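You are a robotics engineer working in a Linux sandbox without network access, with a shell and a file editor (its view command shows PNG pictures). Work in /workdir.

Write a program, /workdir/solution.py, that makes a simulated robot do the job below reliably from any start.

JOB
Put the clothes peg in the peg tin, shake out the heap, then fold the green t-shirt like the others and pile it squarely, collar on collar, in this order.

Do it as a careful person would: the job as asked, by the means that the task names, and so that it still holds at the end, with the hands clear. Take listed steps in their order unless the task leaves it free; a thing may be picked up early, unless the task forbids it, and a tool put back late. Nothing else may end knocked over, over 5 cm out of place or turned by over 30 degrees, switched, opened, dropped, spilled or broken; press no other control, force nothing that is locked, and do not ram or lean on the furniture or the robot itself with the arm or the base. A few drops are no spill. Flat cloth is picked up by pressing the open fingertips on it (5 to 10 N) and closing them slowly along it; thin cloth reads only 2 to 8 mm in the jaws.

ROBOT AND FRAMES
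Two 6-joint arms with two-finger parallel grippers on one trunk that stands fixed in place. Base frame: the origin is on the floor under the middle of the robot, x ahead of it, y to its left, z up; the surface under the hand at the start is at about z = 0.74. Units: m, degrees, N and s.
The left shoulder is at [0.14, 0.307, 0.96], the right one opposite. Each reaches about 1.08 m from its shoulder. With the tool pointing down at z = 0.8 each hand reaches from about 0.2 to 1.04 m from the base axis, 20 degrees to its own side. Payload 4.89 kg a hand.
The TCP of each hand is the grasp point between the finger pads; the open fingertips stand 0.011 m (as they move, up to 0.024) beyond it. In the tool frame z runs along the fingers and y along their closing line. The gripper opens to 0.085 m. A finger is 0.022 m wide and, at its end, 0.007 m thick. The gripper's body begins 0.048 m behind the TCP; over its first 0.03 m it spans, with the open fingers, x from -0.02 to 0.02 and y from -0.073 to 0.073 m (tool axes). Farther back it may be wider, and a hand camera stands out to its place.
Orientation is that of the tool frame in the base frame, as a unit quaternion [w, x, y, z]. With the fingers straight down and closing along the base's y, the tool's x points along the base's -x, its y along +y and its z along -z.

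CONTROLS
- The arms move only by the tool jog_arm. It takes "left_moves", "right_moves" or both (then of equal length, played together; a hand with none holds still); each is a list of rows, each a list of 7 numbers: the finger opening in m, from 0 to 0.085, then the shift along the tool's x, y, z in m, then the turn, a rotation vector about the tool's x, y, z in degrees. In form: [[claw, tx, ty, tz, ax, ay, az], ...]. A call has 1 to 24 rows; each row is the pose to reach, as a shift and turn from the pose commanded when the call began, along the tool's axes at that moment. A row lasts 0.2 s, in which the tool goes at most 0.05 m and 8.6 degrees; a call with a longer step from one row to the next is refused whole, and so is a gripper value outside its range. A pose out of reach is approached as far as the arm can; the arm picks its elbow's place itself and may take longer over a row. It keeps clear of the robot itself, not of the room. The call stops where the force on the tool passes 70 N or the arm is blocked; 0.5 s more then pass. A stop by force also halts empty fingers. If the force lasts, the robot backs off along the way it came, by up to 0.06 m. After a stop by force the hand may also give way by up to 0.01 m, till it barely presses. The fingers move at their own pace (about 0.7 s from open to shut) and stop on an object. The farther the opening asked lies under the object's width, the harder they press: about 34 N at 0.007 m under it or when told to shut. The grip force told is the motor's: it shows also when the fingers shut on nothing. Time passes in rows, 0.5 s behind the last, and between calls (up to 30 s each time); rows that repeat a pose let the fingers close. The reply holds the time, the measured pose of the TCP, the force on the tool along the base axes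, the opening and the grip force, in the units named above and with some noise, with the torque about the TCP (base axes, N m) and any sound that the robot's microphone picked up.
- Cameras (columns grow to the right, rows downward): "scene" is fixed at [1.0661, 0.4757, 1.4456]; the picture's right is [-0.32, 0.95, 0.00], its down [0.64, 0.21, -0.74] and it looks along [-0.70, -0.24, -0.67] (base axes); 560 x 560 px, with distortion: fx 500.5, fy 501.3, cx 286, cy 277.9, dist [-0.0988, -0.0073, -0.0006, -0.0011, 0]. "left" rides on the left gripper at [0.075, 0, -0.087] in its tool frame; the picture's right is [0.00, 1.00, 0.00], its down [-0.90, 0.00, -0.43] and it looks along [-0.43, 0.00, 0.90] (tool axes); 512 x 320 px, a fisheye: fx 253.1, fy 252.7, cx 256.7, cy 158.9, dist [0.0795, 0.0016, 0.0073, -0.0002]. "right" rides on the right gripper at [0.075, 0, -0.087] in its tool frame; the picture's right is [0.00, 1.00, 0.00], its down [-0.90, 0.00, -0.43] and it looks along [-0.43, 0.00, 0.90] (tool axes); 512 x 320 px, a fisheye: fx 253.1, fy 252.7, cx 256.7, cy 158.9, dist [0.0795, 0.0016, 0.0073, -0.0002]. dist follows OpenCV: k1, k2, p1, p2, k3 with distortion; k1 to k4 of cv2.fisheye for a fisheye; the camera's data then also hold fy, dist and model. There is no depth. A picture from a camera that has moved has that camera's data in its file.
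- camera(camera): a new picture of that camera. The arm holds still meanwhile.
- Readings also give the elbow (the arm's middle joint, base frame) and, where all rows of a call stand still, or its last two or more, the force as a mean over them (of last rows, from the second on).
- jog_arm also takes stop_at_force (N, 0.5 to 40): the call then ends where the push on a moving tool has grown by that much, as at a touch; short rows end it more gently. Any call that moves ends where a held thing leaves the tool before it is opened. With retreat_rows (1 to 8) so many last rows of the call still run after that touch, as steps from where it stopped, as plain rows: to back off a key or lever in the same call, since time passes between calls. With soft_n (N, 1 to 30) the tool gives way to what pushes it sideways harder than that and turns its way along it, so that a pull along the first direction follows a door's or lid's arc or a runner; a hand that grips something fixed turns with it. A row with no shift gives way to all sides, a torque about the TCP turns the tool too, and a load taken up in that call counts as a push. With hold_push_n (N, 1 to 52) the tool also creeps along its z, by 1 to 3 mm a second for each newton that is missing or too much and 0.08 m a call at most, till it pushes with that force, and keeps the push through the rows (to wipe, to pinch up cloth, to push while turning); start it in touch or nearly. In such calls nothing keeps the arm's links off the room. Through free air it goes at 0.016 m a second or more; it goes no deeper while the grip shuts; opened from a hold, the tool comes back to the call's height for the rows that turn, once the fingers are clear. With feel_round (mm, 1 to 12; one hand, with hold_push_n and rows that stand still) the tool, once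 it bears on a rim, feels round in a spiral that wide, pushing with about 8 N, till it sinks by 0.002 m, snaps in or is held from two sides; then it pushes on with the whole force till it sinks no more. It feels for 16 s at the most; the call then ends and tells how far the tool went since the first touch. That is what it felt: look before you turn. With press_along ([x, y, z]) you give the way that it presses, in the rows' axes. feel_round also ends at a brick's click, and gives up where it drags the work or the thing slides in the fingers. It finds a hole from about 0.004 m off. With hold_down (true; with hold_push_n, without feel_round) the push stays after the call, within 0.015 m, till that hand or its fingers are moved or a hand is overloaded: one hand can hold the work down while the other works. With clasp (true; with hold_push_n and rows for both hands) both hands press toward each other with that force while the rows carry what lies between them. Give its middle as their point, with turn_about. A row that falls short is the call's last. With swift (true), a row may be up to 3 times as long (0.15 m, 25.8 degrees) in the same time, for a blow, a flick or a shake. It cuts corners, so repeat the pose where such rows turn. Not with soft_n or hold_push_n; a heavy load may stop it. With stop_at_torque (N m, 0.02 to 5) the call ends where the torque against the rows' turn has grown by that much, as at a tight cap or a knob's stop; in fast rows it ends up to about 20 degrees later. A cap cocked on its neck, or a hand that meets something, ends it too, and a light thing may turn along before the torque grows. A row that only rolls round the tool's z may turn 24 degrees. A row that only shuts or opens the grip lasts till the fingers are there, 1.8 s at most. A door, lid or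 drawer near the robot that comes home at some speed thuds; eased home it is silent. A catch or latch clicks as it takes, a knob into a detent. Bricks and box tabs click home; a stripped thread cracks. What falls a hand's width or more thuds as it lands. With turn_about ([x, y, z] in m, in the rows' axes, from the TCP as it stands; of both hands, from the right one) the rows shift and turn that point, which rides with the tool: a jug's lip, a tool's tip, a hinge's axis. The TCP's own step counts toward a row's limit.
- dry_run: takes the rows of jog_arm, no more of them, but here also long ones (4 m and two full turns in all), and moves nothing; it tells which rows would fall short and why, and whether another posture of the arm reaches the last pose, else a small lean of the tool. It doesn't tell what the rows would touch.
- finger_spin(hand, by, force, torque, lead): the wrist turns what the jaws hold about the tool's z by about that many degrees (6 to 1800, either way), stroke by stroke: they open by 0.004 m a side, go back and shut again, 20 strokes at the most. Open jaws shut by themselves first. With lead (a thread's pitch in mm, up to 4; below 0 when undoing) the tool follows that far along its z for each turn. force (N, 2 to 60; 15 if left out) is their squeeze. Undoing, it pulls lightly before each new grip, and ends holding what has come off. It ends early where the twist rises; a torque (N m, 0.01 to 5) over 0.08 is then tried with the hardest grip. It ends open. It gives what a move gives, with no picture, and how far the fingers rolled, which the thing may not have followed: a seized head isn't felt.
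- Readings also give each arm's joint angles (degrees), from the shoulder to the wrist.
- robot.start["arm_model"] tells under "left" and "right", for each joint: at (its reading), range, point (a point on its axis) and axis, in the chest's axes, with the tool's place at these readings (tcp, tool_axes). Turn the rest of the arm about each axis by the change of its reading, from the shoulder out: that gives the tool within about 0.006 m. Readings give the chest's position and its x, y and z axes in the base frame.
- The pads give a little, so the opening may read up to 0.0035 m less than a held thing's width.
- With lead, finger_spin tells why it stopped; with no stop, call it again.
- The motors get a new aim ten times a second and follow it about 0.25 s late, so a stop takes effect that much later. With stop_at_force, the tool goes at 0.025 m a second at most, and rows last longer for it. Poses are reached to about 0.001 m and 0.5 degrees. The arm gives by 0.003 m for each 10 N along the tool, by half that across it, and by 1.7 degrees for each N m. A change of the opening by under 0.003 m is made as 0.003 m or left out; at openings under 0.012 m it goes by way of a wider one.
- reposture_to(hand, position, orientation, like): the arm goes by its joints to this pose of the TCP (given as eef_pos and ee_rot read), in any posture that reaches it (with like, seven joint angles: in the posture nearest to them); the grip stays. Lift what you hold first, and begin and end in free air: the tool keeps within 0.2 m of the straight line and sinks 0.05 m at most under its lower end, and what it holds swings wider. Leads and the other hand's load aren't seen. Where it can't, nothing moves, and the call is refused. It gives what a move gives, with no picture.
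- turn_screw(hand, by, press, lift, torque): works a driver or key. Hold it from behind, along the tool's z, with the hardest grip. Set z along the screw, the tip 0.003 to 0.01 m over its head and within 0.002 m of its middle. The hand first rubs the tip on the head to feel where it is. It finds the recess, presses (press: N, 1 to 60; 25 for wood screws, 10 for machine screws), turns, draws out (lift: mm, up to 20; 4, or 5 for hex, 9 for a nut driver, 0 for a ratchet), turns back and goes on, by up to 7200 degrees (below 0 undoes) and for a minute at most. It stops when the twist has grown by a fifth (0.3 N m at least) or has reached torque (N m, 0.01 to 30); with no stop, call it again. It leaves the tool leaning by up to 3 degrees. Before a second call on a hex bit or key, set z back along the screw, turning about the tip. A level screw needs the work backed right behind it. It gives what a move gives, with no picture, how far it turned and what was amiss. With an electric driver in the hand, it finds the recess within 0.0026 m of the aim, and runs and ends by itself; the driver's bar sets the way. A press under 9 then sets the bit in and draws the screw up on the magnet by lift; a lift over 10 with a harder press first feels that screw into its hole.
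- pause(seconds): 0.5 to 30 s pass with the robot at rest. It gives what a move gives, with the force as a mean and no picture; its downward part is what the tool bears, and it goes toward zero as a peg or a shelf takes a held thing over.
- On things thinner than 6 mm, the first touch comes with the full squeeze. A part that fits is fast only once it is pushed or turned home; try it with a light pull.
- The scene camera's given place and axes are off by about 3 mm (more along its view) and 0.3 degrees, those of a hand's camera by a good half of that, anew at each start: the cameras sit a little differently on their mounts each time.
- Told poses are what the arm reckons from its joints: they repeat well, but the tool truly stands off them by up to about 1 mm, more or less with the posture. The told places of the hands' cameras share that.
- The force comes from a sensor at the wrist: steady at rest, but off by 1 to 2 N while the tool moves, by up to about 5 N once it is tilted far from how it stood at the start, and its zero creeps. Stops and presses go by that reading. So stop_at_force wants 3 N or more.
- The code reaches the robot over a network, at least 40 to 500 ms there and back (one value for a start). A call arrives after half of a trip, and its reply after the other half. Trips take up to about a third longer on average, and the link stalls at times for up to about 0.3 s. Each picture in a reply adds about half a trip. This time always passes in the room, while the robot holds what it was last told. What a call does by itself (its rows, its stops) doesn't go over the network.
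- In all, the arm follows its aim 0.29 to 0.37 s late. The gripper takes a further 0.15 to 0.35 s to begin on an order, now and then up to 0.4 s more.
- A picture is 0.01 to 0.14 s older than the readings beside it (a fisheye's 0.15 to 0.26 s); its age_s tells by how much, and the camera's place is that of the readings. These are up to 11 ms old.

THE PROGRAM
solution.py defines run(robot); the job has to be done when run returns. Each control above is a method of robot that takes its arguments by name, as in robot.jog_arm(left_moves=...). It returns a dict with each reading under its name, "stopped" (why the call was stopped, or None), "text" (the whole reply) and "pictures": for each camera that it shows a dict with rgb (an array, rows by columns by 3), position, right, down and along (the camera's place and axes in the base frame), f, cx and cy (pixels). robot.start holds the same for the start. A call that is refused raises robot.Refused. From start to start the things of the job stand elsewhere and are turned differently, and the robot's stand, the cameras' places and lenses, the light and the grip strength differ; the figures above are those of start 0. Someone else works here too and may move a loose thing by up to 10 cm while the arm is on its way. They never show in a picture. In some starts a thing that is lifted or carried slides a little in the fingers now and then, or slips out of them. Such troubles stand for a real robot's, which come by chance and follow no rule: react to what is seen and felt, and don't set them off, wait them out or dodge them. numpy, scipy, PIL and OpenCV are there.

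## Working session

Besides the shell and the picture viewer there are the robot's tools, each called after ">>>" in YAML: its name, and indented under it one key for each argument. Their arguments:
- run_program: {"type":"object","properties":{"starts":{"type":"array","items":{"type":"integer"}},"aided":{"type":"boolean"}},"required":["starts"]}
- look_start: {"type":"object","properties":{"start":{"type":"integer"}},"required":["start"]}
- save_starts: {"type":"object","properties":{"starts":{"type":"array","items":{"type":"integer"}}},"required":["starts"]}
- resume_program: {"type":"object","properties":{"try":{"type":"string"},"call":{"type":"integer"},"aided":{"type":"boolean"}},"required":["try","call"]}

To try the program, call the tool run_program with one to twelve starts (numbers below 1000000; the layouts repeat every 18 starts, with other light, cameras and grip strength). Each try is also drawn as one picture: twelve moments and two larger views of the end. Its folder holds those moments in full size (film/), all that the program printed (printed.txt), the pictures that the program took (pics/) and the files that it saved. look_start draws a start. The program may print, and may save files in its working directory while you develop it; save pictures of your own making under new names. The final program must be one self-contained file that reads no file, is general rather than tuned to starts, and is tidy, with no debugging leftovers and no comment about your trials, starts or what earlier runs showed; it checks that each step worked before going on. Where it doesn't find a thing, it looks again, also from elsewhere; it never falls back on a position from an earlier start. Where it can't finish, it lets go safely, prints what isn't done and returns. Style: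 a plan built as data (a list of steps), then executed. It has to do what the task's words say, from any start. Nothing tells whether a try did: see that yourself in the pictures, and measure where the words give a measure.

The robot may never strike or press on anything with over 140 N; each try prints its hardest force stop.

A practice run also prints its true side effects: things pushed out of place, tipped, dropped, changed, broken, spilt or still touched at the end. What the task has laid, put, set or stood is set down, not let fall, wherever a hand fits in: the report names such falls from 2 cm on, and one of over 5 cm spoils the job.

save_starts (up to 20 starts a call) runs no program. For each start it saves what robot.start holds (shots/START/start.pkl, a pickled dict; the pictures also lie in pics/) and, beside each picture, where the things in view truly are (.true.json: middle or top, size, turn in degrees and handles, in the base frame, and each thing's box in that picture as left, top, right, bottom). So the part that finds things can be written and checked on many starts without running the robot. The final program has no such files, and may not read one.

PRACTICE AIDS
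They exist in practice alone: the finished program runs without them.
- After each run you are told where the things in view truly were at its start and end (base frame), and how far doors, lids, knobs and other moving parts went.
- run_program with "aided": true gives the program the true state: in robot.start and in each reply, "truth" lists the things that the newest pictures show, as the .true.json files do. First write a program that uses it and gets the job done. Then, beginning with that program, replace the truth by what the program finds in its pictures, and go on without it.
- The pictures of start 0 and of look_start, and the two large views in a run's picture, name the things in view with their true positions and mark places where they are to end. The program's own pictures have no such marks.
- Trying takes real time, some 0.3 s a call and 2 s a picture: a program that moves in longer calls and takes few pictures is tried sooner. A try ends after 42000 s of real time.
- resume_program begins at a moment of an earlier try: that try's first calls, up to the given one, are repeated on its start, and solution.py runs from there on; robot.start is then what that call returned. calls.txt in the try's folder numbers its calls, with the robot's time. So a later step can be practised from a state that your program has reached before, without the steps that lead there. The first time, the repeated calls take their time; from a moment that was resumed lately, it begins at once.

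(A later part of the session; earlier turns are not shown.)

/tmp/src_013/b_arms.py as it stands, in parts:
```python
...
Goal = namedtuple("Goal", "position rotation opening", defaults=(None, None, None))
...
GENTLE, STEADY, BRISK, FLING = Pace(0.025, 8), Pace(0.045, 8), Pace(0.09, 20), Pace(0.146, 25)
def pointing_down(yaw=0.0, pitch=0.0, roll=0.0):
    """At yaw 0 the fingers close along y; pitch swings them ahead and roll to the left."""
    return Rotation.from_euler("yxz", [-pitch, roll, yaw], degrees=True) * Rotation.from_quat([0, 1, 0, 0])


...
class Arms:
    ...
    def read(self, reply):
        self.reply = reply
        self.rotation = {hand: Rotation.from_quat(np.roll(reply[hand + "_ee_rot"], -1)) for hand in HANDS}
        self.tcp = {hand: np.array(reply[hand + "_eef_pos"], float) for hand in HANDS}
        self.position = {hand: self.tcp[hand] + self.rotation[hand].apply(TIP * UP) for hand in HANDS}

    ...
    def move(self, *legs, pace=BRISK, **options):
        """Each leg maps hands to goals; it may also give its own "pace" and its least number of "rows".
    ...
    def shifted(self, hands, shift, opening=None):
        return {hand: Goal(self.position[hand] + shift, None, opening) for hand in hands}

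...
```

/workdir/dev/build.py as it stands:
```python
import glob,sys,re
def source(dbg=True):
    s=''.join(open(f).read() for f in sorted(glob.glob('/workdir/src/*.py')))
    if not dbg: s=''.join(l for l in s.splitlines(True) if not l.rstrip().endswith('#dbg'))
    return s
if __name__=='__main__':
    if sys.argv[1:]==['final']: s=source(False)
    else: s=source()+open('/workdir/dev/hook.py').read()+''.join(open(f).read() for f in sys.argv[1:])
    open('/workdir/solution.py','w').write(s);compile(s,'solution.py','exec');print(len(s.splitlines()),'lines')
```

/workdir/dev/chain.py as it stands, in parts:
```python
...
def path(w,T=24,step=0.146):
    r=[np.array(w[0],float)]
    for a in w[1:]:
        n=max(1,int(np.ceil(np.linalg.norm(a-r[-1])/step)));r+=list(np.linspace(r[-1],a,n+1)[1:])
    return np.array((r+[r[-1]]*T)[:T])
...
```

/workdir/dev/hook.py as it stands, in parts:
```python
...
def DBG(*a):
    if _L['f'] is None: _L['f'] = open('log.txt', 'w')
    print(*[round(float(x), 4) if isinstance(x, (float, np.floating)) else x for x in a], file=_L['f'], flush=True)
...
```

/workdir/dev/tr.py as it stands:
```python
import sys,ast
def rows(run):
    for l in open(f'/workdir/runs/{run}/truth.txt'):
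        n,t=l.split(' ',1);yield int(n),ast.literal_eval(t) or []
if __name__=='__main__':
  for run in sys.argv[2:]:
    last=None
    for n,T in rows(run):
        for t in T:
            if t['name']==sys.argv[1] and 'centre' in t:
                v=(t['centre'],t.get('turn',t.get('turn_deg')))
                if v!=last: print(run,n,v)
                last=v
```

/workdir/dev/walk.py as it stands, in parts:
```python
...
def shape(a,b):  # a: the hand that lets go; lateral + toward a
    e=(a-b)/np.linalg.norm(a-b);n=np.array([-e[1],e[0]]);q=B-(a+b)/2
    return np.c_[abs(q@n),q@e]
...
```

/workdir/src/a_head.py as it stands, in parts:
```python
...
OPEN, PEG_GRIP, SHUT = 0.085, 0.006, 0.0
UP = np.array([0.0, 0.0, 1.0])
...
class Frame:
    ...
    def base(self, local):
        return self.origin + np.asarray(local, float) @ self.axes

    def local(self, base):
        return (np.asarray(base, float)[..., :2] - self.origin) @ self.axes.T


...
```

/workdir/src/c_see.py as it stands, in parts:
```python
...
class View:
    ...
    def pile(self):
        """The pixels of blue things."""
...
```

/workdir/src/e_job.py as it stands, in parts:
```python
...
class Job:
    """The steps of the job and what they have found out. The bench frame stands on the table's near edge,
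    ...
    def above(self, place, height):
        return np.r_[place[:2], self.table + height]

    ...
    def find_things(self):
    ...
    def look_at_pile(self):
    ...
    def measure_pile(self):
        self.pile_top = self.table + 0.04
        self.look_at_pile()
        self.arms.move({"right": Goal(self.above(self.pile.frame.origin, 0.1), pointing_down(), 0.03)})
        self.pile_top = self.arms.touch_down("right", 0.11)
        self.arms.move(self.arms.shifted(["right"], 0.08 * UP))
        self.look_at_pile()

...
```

View /workdir/dev/v.png

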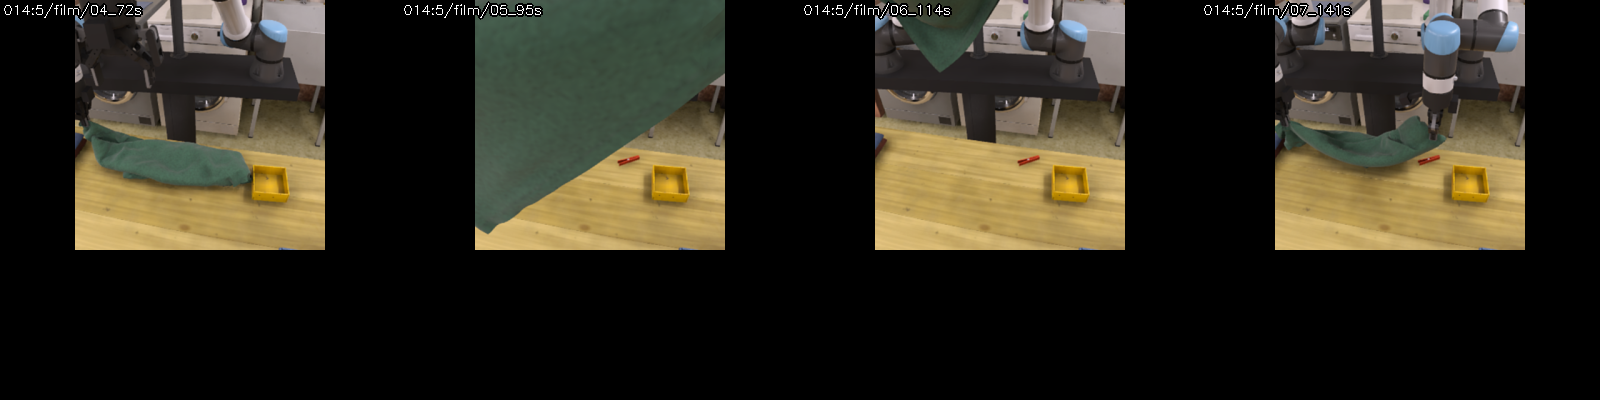

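```bash
cd /workdir && grep -A9 -E "dry_run" runs/014_start14/log.txt | cut -c1-190 | sed 's/\[.*dry_run//' | head -34; grep -c . runs/014_start14/calls.txt; grep dry runs/014_start14/calls.txt | head -2 | cut -c1-400; cat dev/x2.py | head -50; python3 - <<'E'
import sys;sys.path.insert(0,'dev')
from u import *
import ast
for s in range(18):
    for d in sorted(glob.glob(f'runs/0*_start{s}/log.txt'))[::-1]:
        m=re.findall(r'Pile\(Frame\(\[([^]]*)\],([\d.-]+)',open(d).read())
        if m: print(s,m[0],end=';');break
E
```

```text
120 left hand would fall short: row 3, 4, 5, 6, 7, 8, 9, 10, 11, 12, 14 (row 3: the arm would meet the other arm; short by 0.015 m and
121 left hand would fall short: row 4, 5, 6, 7, 8, 9, 10, 11, 12, 14, 15, 16 (row 4: the arm would meet the other arm; short by 0.056 
122 left hand would fall short: row 4, 5, 6, 7, 8, 9, 10, 11, 12, 13, 14, 15, 16 (row 4: the arm would meet the other arm; short by 0.
123 left hand would fall short: row 5, 6, 7, 8, 9, 10, 11, 12, 13, 14, 15, 16 (row 5: joint 3 at its end (1 is at the shoulder); short
124 left hand would fall short: row 9, 12, 13 (row 9: joint 3 at its end (1 is at the shoulder); short by 0.063 m and 3.0 degrees; ano
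125 left hand would fall short: row 4, 11, 16, 17 (row 4: the arm would meet the other arm; short by 0.039 m and 11.0 degrees; another
126 left hand would fall short: row 5, 9, 10, 11 (row 5: joint 3 at its end (1 is at the shoulder); short by 0.008 m and 3.0 degrees; 
127 left hand would fall short: row 5, 6, 7, 8, 9, 10, 11 (row 5: joint 3 at its end (1 is at the shoulder); short by 0.031 m and 9.0 
128 left hand would fall short: row 4, 13, 14, 15 (row 4: the arm would meet the other arm; short by 0.061 m and 17.0 degrees; another
129 left hand would fall short: row 4, 14, 15 (row 4: the arm would meet the other arm; short by 0.039 m and 11.0 degrees; another pos
130 right hand would fall short: row 3, 4, 5 (row 3: the arm would meet the other arm; short by 0.02 m and 2.0 degrees; another postur
131 right hand would fall short: row 3, 4, 5, 6, 7 (row 3: the arm would meet the other arm; short by 0.016 m and 2.0 degrees; another
132 left hand would fall short: row 3, 4, 12, 13, 14 (row 3: the arm would meet the other arm; short by 0.037 m and 8.0 degrees; anoth
133 left hand would fall short: row 13, 14 (row 13: the arm would meet the other arm; short by 0.024 m and 1.0 degrees; another postur
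134 right hand would fall short: row 4 (row 4: the arm would meet the other arm; short by 0.063 m and 5.0 degrees; another posture of 
135 right hand would fall short: row 3, 4, 5 (row 3: the arm would meet the other arm; short by 0.01 m and 1.0 degrees; another postur
136 left hand would fall short: row 4, 5, 12, 13 (row 4: the arm would meet the other arm; short by 0.047 m and 7.0 degrees; another p
137 every row is in reach
lay 0.16 -12 -0.017 0 0.004 0.006
138[4163|299.5] 12  l:[ 0.372 -0.447  1.307] F[ 2 -2 -1] g7.3 r:[ 0.426 -0.735  1.316] F[-1  2 -1] g4.3 
139[4229|303.8] 17  l:[ 0.609 -0.414  1.042] F[ 0 -1  0] g7.3 r:[ 0.663 -0.698  1.045] F[-1  1  0] g4.3 
140[4309|307.8] 16  l:[ 0.347 -0.463  0.82 ] F[0 0 1] g6.7 r:[ 0.391 -0.736  0.821] F[ 0  0 -1] g4.3 
141[4347|310.9] 11  l:[ 0.345 -0.46   0.95 ] F[0 0 1] g34.8 r:[ 0.392 -0.737  0.95 ] F[0 0 0] g35.6 
== STEP see that it lies squarely after call 141
142[4350|314.1] 12 sw l:[ 0.492 -0.166  1.111] F[-1  0  2] g34.8 r:[ 0.552 -0.759  1.182] F[-1  0  0] g84.8 
143[4351|  0.0] pic right [[0.465,-0.676,0.786],[0.463,-0.687,0.79],[0.537,-0.642,0.79],[0.408,-0.62,0.778]] [0.515,-0.769,0.779] 0.27 0.81
   show s17_final Pile(Frame([0.50531, -0.75803],279.245),0.35188,0.26839)
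175
120 293.4 s dry_run
121 293.5 s dry_run

def _study(job):
    arms=job.arms;job.find_things();job.measure_pile();job.mark_lane();P=job.pile;W=P.width;top=job.pile_top-job.table;F=0.2
    DBG('PILE',P.frame.origin,P.frame.angle,job.bench.origin,job.bench.angle)
    for s in (-1,1):
      place=Frame(P.frame.base([-0.025,s*W/2]),P.frame.angle+90)
      mid=Frame(job.bench.base([0.3,-0.1]),P.frame.angle+90)
      arms.move({h:Goal(job.above(mid.base([0,SIDE[h]*0.128]),0.5),pointing_down(P.frame.angle),0.0) for h in HANDS})
      hold=Hold(arms);g0=dict(hold.grips)
      for tilt in (-40,-20,0,20,40):
        hold.grips={h:Rotation.from_euler('y',-tilt,degrees=True)*g0[h] for h in HANDS}
        path=[(W-F,W+F+.03),(W-F/2,W+F/2),(W+.02,W-.03),(W/2,W/2),(.015,.02),(-.025,.03),(-.025,.12)]
        mv={}
        for h in HANDS:
            rows=[];back=arms.rotation[h].inv()
            for x,z in path:
                g=hold.at(place,-s*x,top+z)[h];r=arms.reach[h].lean(g.position[None],g.rotation,job.table)[0][0]
                rows.append([0.0]+back.apply(g.position-r.apply(TIP*UP)-arms.tcp[h]).tolist()+(back*r).as_rotvec(degrees=True).tolist())
            mv[h+'_moves']=rows
        t=job.robot.r.dry_run(**mv)
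        DBG('DRY',s,tilt,{k:v for k,v in t.items() if k!='pictures'})
def _run(robot): _study(Job(robot))
0 ('0.49184, -0.37805', '263.893');1 ('0.47084, -0.45136', '282.159');2 ('0.51128, -0.36604', '274.599');3 ('0.62005, -0.32087', '262.352');4 ('0.51462, -0.41815', '269.412');5 ('0.61579, -0.42298', '264.290');6 ('0.42972, -0.44827', '266.553');7 ('0.40542, -0.2997', '267.526');8 ('0.46197, -0.4264', '253.748');9 ('0.4548, -0.32443', '272.203');10 ('0.443, -0.31294', '271.558');11 ('0.51951, -0.35379', '278.115');12 ('0.5853, -0.38124', '286.092');13 ('0.52391, -0.48093', '283.307');14 ('0.50223, -0.75073', '278.756');16 ('0.50064, -0.4036', '278.953');
```

```bash
cd /workdir && python3 - <<'E'
import cv2,glob,numpy as np
ims=[]
for s,k in ((10,-3),(13,-1),(16,-1)):
    f=sorted(glob.glob(f'runs/014_start{s}/pics/*right.png'))[k];im=cv2.imread(f)[0:230,120:400];ims.append(cv2.resize(im,None,fx=1.9,fy=1.9,interpolation=cv2.INTER_CUBIC))
a=np.hstack(ims)
b=[cv2.resize(cv2.imread(f'runs/014_start{s}/film.png')[600:1080,120:600],(532,532)) for s in (10,13,16)]
f=sorted(glob.glob('runs/014_start10/film/*'));print(f[-4:])
b=[cv2.resize(cv2.imread(x),(532,532),interpolation=cv2.INTER_CUBIC) for x in f[-3:-1]]+b[:1]
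cv2.imwrite('dev/v.png',np.vstack([a,np.hstack(b)[:,:a.shape[1]]]))
E
python3 dev/tr.py "folded blue t-shirt" $(ls runs | grep -E "^0(09|1[0234])") | awk '{c[$1]++; l[$1]=l[$1]" "$2$3$4$6} END{for(k in c) if(c[k]>1) print k,l[k]}' | cut -c1-200
```

```text
['runs/014_start10/film/08_218s.png', 'runs/014_start10/film/09_281s.png', 'runs/014_start10/film/10_331s.png', 'runs/014_start10/film/11_395s.png']
```

View /workdir/dev/v.png

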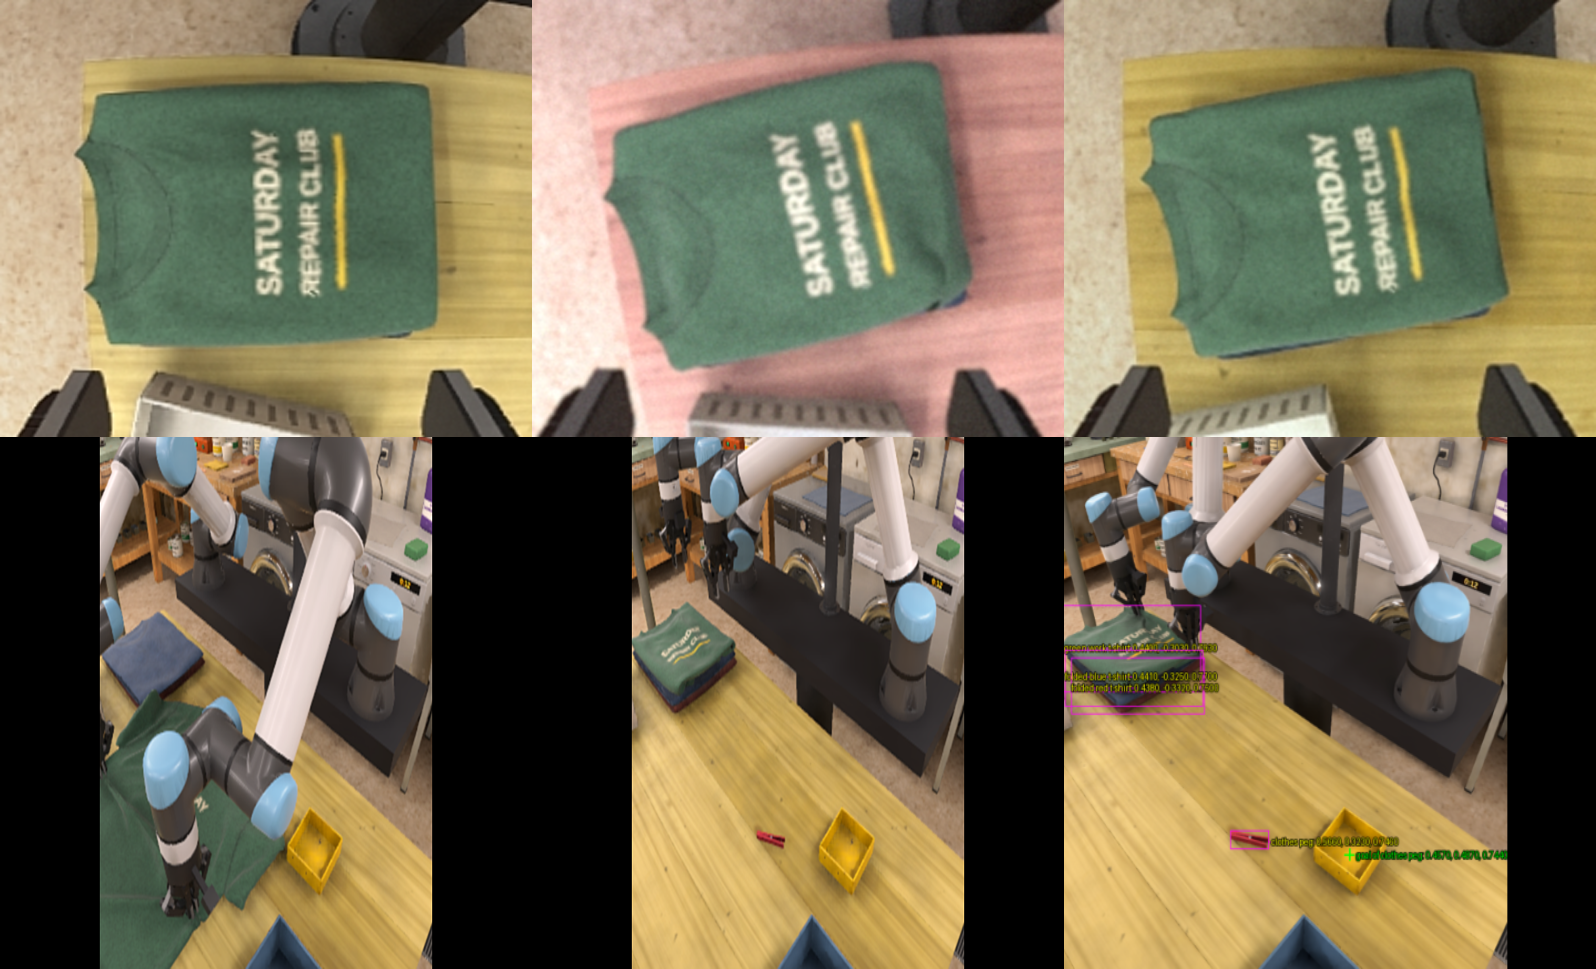

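```bash
cd /workdir && cat > /tmp/x3.py <<'E'

def _push(self, way, pitch):
    arms, frame = self.arms, self.pile.frame
    start = frame.base([-np.sign(way) * (self.pile.length / 2 + 0.045), 0])
    arms.move({"right": Goal(self.above(start, 0.15), pointing_down(frame.angle, pitch), OPEN)},
              {"right": Goal(self.above(start, -0.003)), "pace": GENTLE})
    end = start + (way + 0.03 * np.sign(way)) * frame.axes[0]
    stop = arms.move({"right": Goal(self.above(end, -0.003))}, pace=GENTLE, stop_at_force=12)
    arms.move(arms.shifted(["right"], np.r_[-0.02 * np.sign(way) * frame.axes[0], 0]), arms.shifted(["right"], 0.15 * UP))
    return stop
def _run(robot):
    job = Job(robot); job.find_things(); job.measure_pile(); job.arms.table = job.pile_top - 0.038
    if _push(job, -0.1, 0): job.look_at_pile(); return
    job.look_at_pile(); _push(job, 0.1, 20); job.look_at_pile()
E
python3 dev/build.py /tmp/x3.py
```

```text
1431 lines
```

>>> run_program:
  starts: [14]
  aided: true

```text
start 14: the program ran to its end; ended at 41 s after 23 calls; force stops 0; side effects: tee pile was pushed out of place; picture: runs/015_start14/film.png
truly, at the start (base frame, m): clothes peg middle [0.33, -0.065, 0.744], turned -134.0 degrees; peg tin top [0.316, 0.079, 0.742], turned -84.0 degrees; green work t-shirt middle [0.507, -0.274, 0.792], its own corners (two of the hem, then the upper outer ends) [[0.419, -0.251, 0.74], [0.461, -0.263, 0.739], [0.438, -0.327, 0.756], [0.43, -0.312, 0.739]], the middle of its top edge [0.526, -0.279, 0.834], 10% lying open; grey work shorts middle [0.702, 0.229, 0.778], its own corners (two of the hem, then the upper outer ends) [[0.669, 0.171, 0.744], [0.774, 0.145, 0.744], [0.751, 0.332, 0.744], [0.634, 0.248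, 0.744]], the middle of its top edge [0.607, 0.307, 0.744], 20% lying open; small laundry basket middle [0.704, 0.229, 0.783], turned -83.0 degrees; peg tin middle [0.316, 0.079, 0.758], turned -84.0 degrees
truly, at the end (base frame, m): clothes peg middle [0.33, -0.065, 0.744], turned -134.0 degrees; peg tin top [0.316, 0.079, 0.742], turned -84.0 degrees; green work t-shirt middle [0.507, -0.274, 0.792], its own corners (two of the hem, then the upper outer ends) [[0.419, -0.251, 0.74], [0.461, -0.263, 0.739], [0.438, -0.327, 0.755], [0.43, -0.312, 0.739]], the middle of its top edge [0.525, -0.28, 0.834], 10% lying open; folded blue t-shirt middle [0.499, -0.681, 0.767], turned -170.0 degrees; folded red t-shirt middle [0.498, -0.688, 0.747], turned -172.0 degrees
```

```bash
cd /workdir && tail -22 runs/015_start14/log.txt | cut -c1-200; python3 dev/tr.py "folded blue t-shirt" 015_start14; tail -1 runs/015_start14/truth.txt | cut -c1-1200
```

```text
  7[  10|  7.3] 4 sw r:[ 0.505 -0.759  0.865] F[0 0 0] g29.7 
  8[  14| 12.7] 24 st r:[ 0.505 -0.759  0.8  ] F[-1  0  0] g29.7 stopped in row 24 (right hand): the force on the tool changed by as much as was asked; the commanded pose now lies on the row's line, a
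  9[  16| 13.7] 1 sw r:[ 0.505 -0.759  0.88 ] F[-1  0  0] g29.7 
 10[  17| 15.5] 5 sw r:[ 0.552 -0.76   1.183] F[-1  0 -1] g84.8 
 11[  18|  0.0] pic right [[0.419,-0.251,0.74],[0.461,-0.263,0.739],[0.438,-0.327,0.756],[0.43,-0.312,0.739]] [0.526,-0.279,0.834] 0.1 0.907
   show s03_pile Pile(Frame([0.50367, -0.75761],278.952),0.35106,0.26960)
 12[  20| 19.0] 12 sw r:[ 0.537 -0.975  0.76 ] F[0 0 0] g84.8 
 13[  30| 25.0] 6 st r:[ 0.518 -0.847  0.76 ] F[ 0 -1  0] g85.3 
 14[  31| 26.4] 3 sw r:[ 0.517 -0.847  0.909] F[-1  0 -1] g84.8 
 15[  33| 28.5] 6 sw r:[ 0.552 -0.758  1.183] F[ 0 -1 -1] g84.8 
 16[  34|  0.0] pic right [[0.419,-0.251,0.74],[0.461,-0.263,0.739],[0.438,-0.327,0.756],[0.43,-0.312,0.739]] [0.526,-0.279,0.834] 0.1 0.907
   show s04_pile Pile(Frame([0.48992, -0.65092],279.083),0.35569,0.26797)
 17[  35| 30.1] 3 sw r:[ 0.536 -0.651  1.182] F[-1  0  0] g84.8 
 18[  36|  0.0] pic right [[0.419,-0.251,0.74],[0.461,-0.263,0.739],[0.438,-0.327,0.756],[0.43,-0.312,0.739]] [0.526,-0.279,0.834] 0.1 0.907
   show s05_pile Pile(Frame([0.48938, -0.64869],279.107),0.35230,0.26839)
 19[  42| 33.6] 12 sw r:[ 0.455 -0.423  0.759] F[-1 -1  0] g84.8 
 20[  75| 37.2] 6 st r:[ 0.464 -0.485  0.759] F[-1 -1  0] g84.8 stopped in row 4 (right hand): the force on the tool changed by as much as was asked; the commanded pose now lies on the row's line, as 
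 21[  76| 38.7] 3 sw r:[ 0.463 -0.485  0.907] F[-1 -2  0] g84.8 
 22[  78| 40.7] 6 sw r:[ 0.536 -0.649  1.183] F[-1  0 -1] g84.8 
 23[  79|  0.0] pic right [[0.419,-0.251,0.74],[0.461,-0.263,0.739],[0.438,-0.327,0.755],[0.43,-0.312,0.739]] [0.525,-0.28,0.834] 0.1 0.907
   show s06_pile Pile(Frame([0.49566, -0.67787],280.337),0.35260,0.26868)
END
015_start14 6 ([0.508, -0.761, 0.767], None)
015_start14 16 ([0.492, -0.652, 0.767], None)
015_start14 23 ([0.499, -0.681, 0.767], None)
23 [{'name': 'clothes peg', 'centre': [0.33, -0.065, 0.744], 'size': [0.074, 0.015, 0.012], 'yaw': -134.0, 'tilt': 0, 'foot_top_z': [0.738, 0.75]}, {'name': 'peg tin', 'top': [0.316, 0.079, 0.742], 'size': [0.09, 0.09], 'yaw': -84.0}, {'name': 'green work t-shirt', 'centre': [0.507, -0.274, 0.792], 'corners': [[0.561, -0.372, 0.747], [0.548, -0.179, 0.807], [0.421, -0.192, 0.774], [0.447, -0.385, 0.74]], 'top_z': 0.907, 'own_corners': [[0.419, -0.251, 0.74], [0.461, -0.263, 0.739], [0.438, -0.327, 0.755], [0.43, -0.312, 0.739]], 'lies_open': 0.1, 'neck': [0.525, -0.28, 0.834]}, {'name': 'folded blue t-shirt', 'centre': [0.499, -0.681, 0.767], 'size': [0.286, 0.372, 0.02], 'yaw': -170.0, 'tilt': 0, 'foot_top_z': [0.757, 0.777]}, {'name': 'folded red t-shirt', 'centre': [0.498, -0.688, 0.747], 'size': [0.286, 0.372, 0.02], 'yaw': -172.0, 'tilt': 0, 'foot_top_z': [0.734, 0.759]}]
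```

```bash
cd /workdir && python3 - <<'E'
s=open('/tmp/x3.py').read()
s=s.replace("def _push(self, way, pitch):","def _push(self, way, pitch, f=12):").replace("stop_at_force=12","stop_at_force=f").replace("0.03 * np.sign","0.023 * np.sign")
s=s[:s.index("    if _push(job")]+'''    for way,pitch,f in ((-.06,0,8),(.06,20,12),(-.06,0,12),(.06,0,12),(-.06,0,12),(.06,20,25)): _push(job,way,pitch,f); job.look_at_pile()
'''
open('/tmp/x3.py','w').write(s)
E
python3 dev/build.py /tmp/x3.py
```

```text
1430 lines
```

>>> run_program:
  starts: [14]
  aided: true

```text
start 14: the program ran to its end; ended at 89 s after 51 calls; force stops 0; side effects: tee pile was pushed out of place; picture: runs/016_start14/film.png
truly, at the start (base frame, m): clothes peg middle [0.33, -0.065, 0.744], turned -134.0 degrees; peg tin top [0.316, 0.079, 0.742], turned -84.0 degrees; green work t-shirt middle [0.507, -0.274, 0.792], its own corners (two of the hem, then the upper outer ends) [[0.419, -0.251, 0.74], [0.461, -0.263, 0.739], [0.438, -0.327, 0.756], [0.43, -0.312, 0.739]], the middle of its top edge [0.526, -0.279, 0.834], 10% lying open; grey work shorts middle [0.702, 0.229, 0.778], its own corners (two of the hem, then the upper outer ends) [[0.669, 0.171, 0.744], [0.774, 0.145, 0.744], [0.751, 0.332, 0.744], [0.634, 0.248, 0.744]], the middle of its top edge [0.607, 0.307, 0.744], 20% lying open; small laundry basket middle [0.704, 0.229, 0.783], turned -83.0 degrees; peg tin middle [0.316, 0.079, 0.758], turned -84.0 degrees
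truly, at the end (base frame, m): clothes peg middle [0.33, -0.065, 0.744], turned -134.0 degrees; peg tin top [0.316, 0.079, 0.742], turned -84.0 degrees; green work t-shirt middle [0.507, -0.274, 0.792], its own corners (two of the hem, then the upper outer ends) [[0.419, -0.251, 0.74], [0.461, -0.263, 0.739], [0.438, -0.327, 0.756], [0.43, -0.312, 0.739]], the middle of its top edge [0.526, -0.28, 0.834], 10% lying open; folded blue t-shirt middle [0.504, -0.674, 0.767], turned -169.0 degrees; folded red t-shirt middle [0.502, -0.679, 0.747], turned -170.0 degrees
```

```bash
cd /workdir && grep -E " st |show" runs/016_start14/log.txt | cut -c1-100; python3 dev/tr.py "folded blue t-shirt" 016_start14
```

```text
   show s01_things Frame([0.328, -0.068],45.000) Frame([0.324, 0.076],5.000) Pile(Frame([0.50266, -0
   show s02_pile Pile(Frame([0.50585, -0.75815],278.988),0.34948,0.26799)
  8[  13| 12.6] 24 st r:[ 0.506 -0.758  0.8  ] F[0 0 0] g29.7 stopped in row 24 (right hand): the fo
   show s03_pile Pile(Frame([0.50484, -0.75664],279.036),0.35121,0.26879)
 13[  24| 23.1] 4 st r:[ 0.526 -0.892  0.76 ] F[ 0 -2 -1] g84.8 
   show s04_pile Pile(Frame([0.49633, -0.69557],279.056),0.35444,0.26999)
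   show s05_pile Pile(Frame([0.49698, -0.69382],278.973),0.35131,0.26875)
 20[  43| 34.8] 4 st r:[ 0.469 -0.521  0.759] F[ 0 -1  0] g84.8 stopped in row 4 (right hand): the f
   show s06_pile Pile(Frame([0.50257, -0.71372],279.926),0.35240,0.27009)
 25[  54| 46.2] 4 st r:[ 0.526 -0.85   0.76 ] F[-1 -2 -1] g84.8 
   show s07_pile Pile(Frame([0.49289, -0.65384],279.912),0.35336,0.26963)
   show s08_pile Pile(Frame([0.49286, -0.65343],279.766),0.35274,0.26810)
 32[  67| 58.2] 4 st r:[ 0.465 -0.495  0.76 ] F[0 0 1] g84.8 stopped in row 4 (right hand): the forc
   show s09_pile Pile(Frame([0.49862, -0.68988],280.301),0.35241,0.26922)
   show s10_pile Pile(Frame([0.4999, -0.6899],280.265),0.35201,0.26968)
 39[  81| 70.8] 4 st r:[ 0.525 -0.827  0.76 ] F[ 0 -2  1] g84.8 
   show s11_pile Pile(Frame([0.48939, -0.63125],279.978),0.35385,0.26855)
   show s12_pile Pile(Frame([0.48939, -0.62857],280.059),0.35244,0.27012)
 46[ 131| 83.5] 4 st r:[ 0.464 -0.483  0.761] F[-2  6 10] g85.6 
   show s13_pile Pile(Frame([0.50014, -0.67048],281.577),0.35229,0.26917)
   show s14_pile Pile(Frame([0.50036, -0.67055],281.510),0.35426,0.27026)
016_start14 6 ([0.508, -0.761, 0.767], None)
016_start14 16 ([0.5, -0.697, 0.767], None)
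016_start14 23 ([0.506, -0.717, 0.767], None)
016_start14 28 ([0.496, -0.656, 0.767], None)
016_start14 35 ([0.502, -0.692, 0.767], None)
016_start14 42 ([0.492, -0.633, 0.767], None)
016_start14 49 ([0.504, -0.674, 0.767], None)
```

```bash
cd /workdir && grep -E "^ (19|20|31|32|45|46)\[" runs/016_start14/log.txt | cut -c1-250
```

```text
 19[  35| 31.5] 12 sw r:[ 0.46  -0.467  0.758] F[0 0 0] g84.8 
 20[  43| 34.8] 4 st r:[ 0.469 -0.521  0.759] F[ 0 -1  0] g84.8 stopped in row 4 (right hand): the force on the tool changed by as much as was asked; the commanded pose now lies on the row's line, as far along as the tool got
 31[  63| 54.7] 12 sw r:[ 0.457 -0.434  0.76 ] F[-1  0  1] g84.8 
 32[  67| 58.2] 4 st r:[ 0.465 -0.495  0.76 ] F[0 0 1] g84.8 stopped in row 4 (right hand): the force on the tool changed by as much as was asked; the commanded pose now lies on the row's line, as far along as the tool got
 45[  95| 79.3] 12 sw r:[ 0.451 -0.402  0.759] F[-1 -1  0] g84.8 
 46[ 131| 83.5] 4 st r:[ 0.464 -0.483  0.761] F[-2  6 10] g85.6 
```

```bash
cd /workdir && cat > /tmp/x3.py <<'E'

def _push(self, way, pitch, z, opening=OPEN):
    arms, frame = self.arms, self.pile.frame
    start = frame.base([-np.sign(way) * (self.pile.length / 2 + 0.04), 0])
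    DBG('VAR', way, pitch, z, opening)
    arms.move({"right": Goal(self.above(start, 0.15), pointing_down(frame.angle, pitch), opening)},
              {"right": Goal(self.above(start, z), ), "pace": GENTLE})
    end = start + (way + 0.018 * np.sign(way)) * frame.axes[0]
    for t in (0.5, 1): arms.move({"right": Goal(self.above(start + t * (end - start), z))}, pace=GENTLE, stop_at_force=14)
    arms.move(arms.shifted(["right"], np.r_[-0.02 * np.sign(way) * frame.axes[0], 0]), arms.shifted(["right"], 0.15 * UP))
def _run(robot):
    job = Job(robot); job.find_things(); job.measure_pile(); job.arms.table = job.pile_top - 0.038; DBG('VAR', job.table)
    home = job.pile.frame
    for v in ((0,-.011),(15,-.011),(35,-.006),(15,.015),(15,-.003,0.06)):
        w = -0.05 - home.local(job.pile.frame.origin)[0]
        _push(job,w,0,-.003); job.look_at_pile(); _push(job,0.05,*v); job.look_at_pile()
E
python3 dev/build.py /tmp/x3.py
```

```text
1433 lines
```

>>> run_program:
  starts: [14]
  aided: true

```text
start 14: the program ran to its end; ended at 144 s after 91 calls; force stops 0; side effects: none; picture: runs/017_start14/film.png
truly, at the start (base frame, m): clothes peg middle [0.33, -0.065, 0.744], turned -134.0 degrees; peg tin top [0.316, 0.079, 0.742], turned -84.0 degrees; green work t-shirt middle [0.507, -0.274, 0.792], its own corners (two of the hem, then the upper outer ends) [[0.419, -0.251, 0.74], [0.461, -0.263, 0.739], [0.438, -0.327, 0.756], [0.43, -0.312, 0.739]], the middle of its top edge [0.526, -0.279, 0.834], 10% lying open; grey work shorts middle [0.702, 0.229, 0.778], its own corners (two of the hem, then the upper outer ends) [[0.669, 0.171, 0.744], [0.774, 0.145, 0.744], [0.751, 0.332, 0.744], [0.634, 0.248, 0.744]], the middle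 of its top edge [0.607, 0.307, 0.744], 20% lying open; small laundry basket middle [0.704, 0.229, 0.783], turned -83.0 degrees; peg tin middle [0.316, 0.079, 0.758], turned -84.0 degrees
truly, at the end (base frame, m): clothes peg middle [0.33, -0.065, 0.744], turned -134.0 degrees; peg tin top [0.316, 0.079, 0.742], turned -84.0 degrees; green work t-shirt middle [0.507, -0.274, 0.792], its own corners (two of the hem, then the upper outer ends) [[0.419, -0.251, 0.74], [0.461, -0.263, 0.739], [0.438, -0.327, 0.756], [0.43, -0.312, 0.739]], the middle of its top edge [0.526, -0.279, 0.834], 10% lying open; folded blue t-shirt middle [0.516, -0.75, 0.767], turned -167.0 degrees; folded red t-shirt middle [0.519, -0.76, 0.747], turned -167.0 degrees
```

```bash
cd /workdir && grep -E " st |show|VAR" runs/017_start14/log.txt | cut -c1-72 | sed 's/show s.._pile Pile(Frame(//' | tail -n +4 | tr -s ' ' | tr '\n' ';' | sed 's/VAR/\nVAR/g'
```

```text
 [0.5044, -0.75782],279.030),0.35402,0.26965);
VAR 0.739;
VAR -0.05 0 -0.003 0.085; 13[ 21| 21.2] 2 st r:[ 0.533 -0.939 0.76 ] F[-1 -2 0] g85.3 ; 14[ 24| 23.4] 2 st r:[ 0.528 -0.905 0.76 ] F[ 0 -2 0] g85.3 ; [0.4982, -0.70739],279.140),0.35305,0.26879); [0.49858, -0.70841],279.111),0.35131,0.26958;
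VAR 0.05 0 -0.011 0.085; 21[ 34| 34.0] 2 st r:[ 0.47 -0.529 0.752] F[-1 2 0] g85.3 ; 22[ 37| 36.2] 2 st r:[ 0.475 -0.562 0.752] F[-1 1 0] g85.3 ; [0.50757, -0.75237],280.137),0.35254,0.26967; [0.50827, -0.75245],280.221),0.35130,0.27041;
VAR -0.0453 0 -0.003 0.085; 29[ 47| 46.9] 2 st r:[ 0.541 -0.933 0.76 ] F[ 0 -2 0] g85.3 ; 30[ 51| 49.0] 2 st r:[ 0.535 -0.903 0.76 ] F[ 0 -2 0] g85.3 ; [0.49788, -0.70712],280.982),0.35165,0.26721; [0.49686, -0.70625],280.910),0.35216,0.26917;
VAR 0.05 15 -0.011 0.085; 37[ 60| 59.7] 2 st r:[ 0.461 -0.521 0.751] F[-1 2 3] g85.3 ; 38[ 63| 62.0] 2 st r:[ 0.468 -0.555 0.751] F[-1 0 0] g85.3 ; [0.51173, -0.74334],283.230),0.35216,0.26927; [0.51217, -0.74443],283.155),0.35406,0.26982;
VAR -0.038 0 -0.003 0.085; 45[ 72| 72.1] 2 st r:[ 0.555 -0.929 0.76 ] F[ 0 -2 1] g85.3 ; 46[ 75| 74.2] 2 st r:[ 0.549 -0.901 0.76 ] F[-1 -2 0] g85.3 ; [0.5012, -0.70671],283.746),0.35325,0.26862); [0.5014, -0.70535],283.943),0.35157,0.26924);
VAR 0.05 35 -0.006 0.085; 53[ 84| 84.7] 2 st r:[ 0.455 -0.515 0.753] F[-2 1 4] g86.1 ; 54[ 87| 86.9] 2 st r:[ 0.464 -0.549 0.754] F[-2 2 5] g86.4 ; [0.50714, -0.73509],283.638),0.35280,0.26982; [0.50802, -0.73541],283.681),0.35268,0.26921;
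VAR -0.0284 0 -0.003 0.085; 61[ 99| 97.2] 1 st r:[ 0.554 -0.923 0.761] F[-1 -2 0] g85.3 ; 62[ 102| 99.0] 1 st r:[ 0.548 -0.9 0.76 ] F[-1 -2 0] g85.3 ; [0.49924, -0.70648],283.878),0.35306,0.26921; [0.49989, -0.70619],283.798),0.35251,0.26978;
VAR 0.05 15 0.015 0.085; 69[ 111|109.2] 2 st r:[ 0.454 -0.523 0.777] F[-2 0 0] g85.3 ; 70[ 115|111.5] 2 st r:[ 0.463 -0.556 0.778] F[-2 2 4] g85.3 ; [0.50557, -0.74098],283.574),0.35288,0.26919; [0.5066, -0.7411],283.153),0.35308,0.26867);
VAR -0.0338 0 -0.003 0.085; 77[ 126|123.4] 2 st r:[ 0.55 -0.927 0.76 ] F[-1 -2 0] g85.3 ; 78[ 129|125.3] 2 st r:[ 0.544 -0.901 0.76 ] F[ 0 -2 2] g85.3 ; [0.50048, -0.70743],282.310),0.35528,0.27002; [0.5018, -0.7073],282.270),0.35338,0.26977);
VAR 0.05 15 -0.003 0.06; 85[ 138|135.7] 2 st r:[ 0.462 -0.522 0.76 ] F[-1 1 2] g60.8 ; 86[ 143|139.0] 2 st r:[ 0.469 -0.556 0.76 ] F[-2 2 5] g59.7 ; [0.51244, -0.74635],283.429),0.35237,0.26982; [0.51341, -0.74853],283.417),0.35332,0.26921;
```

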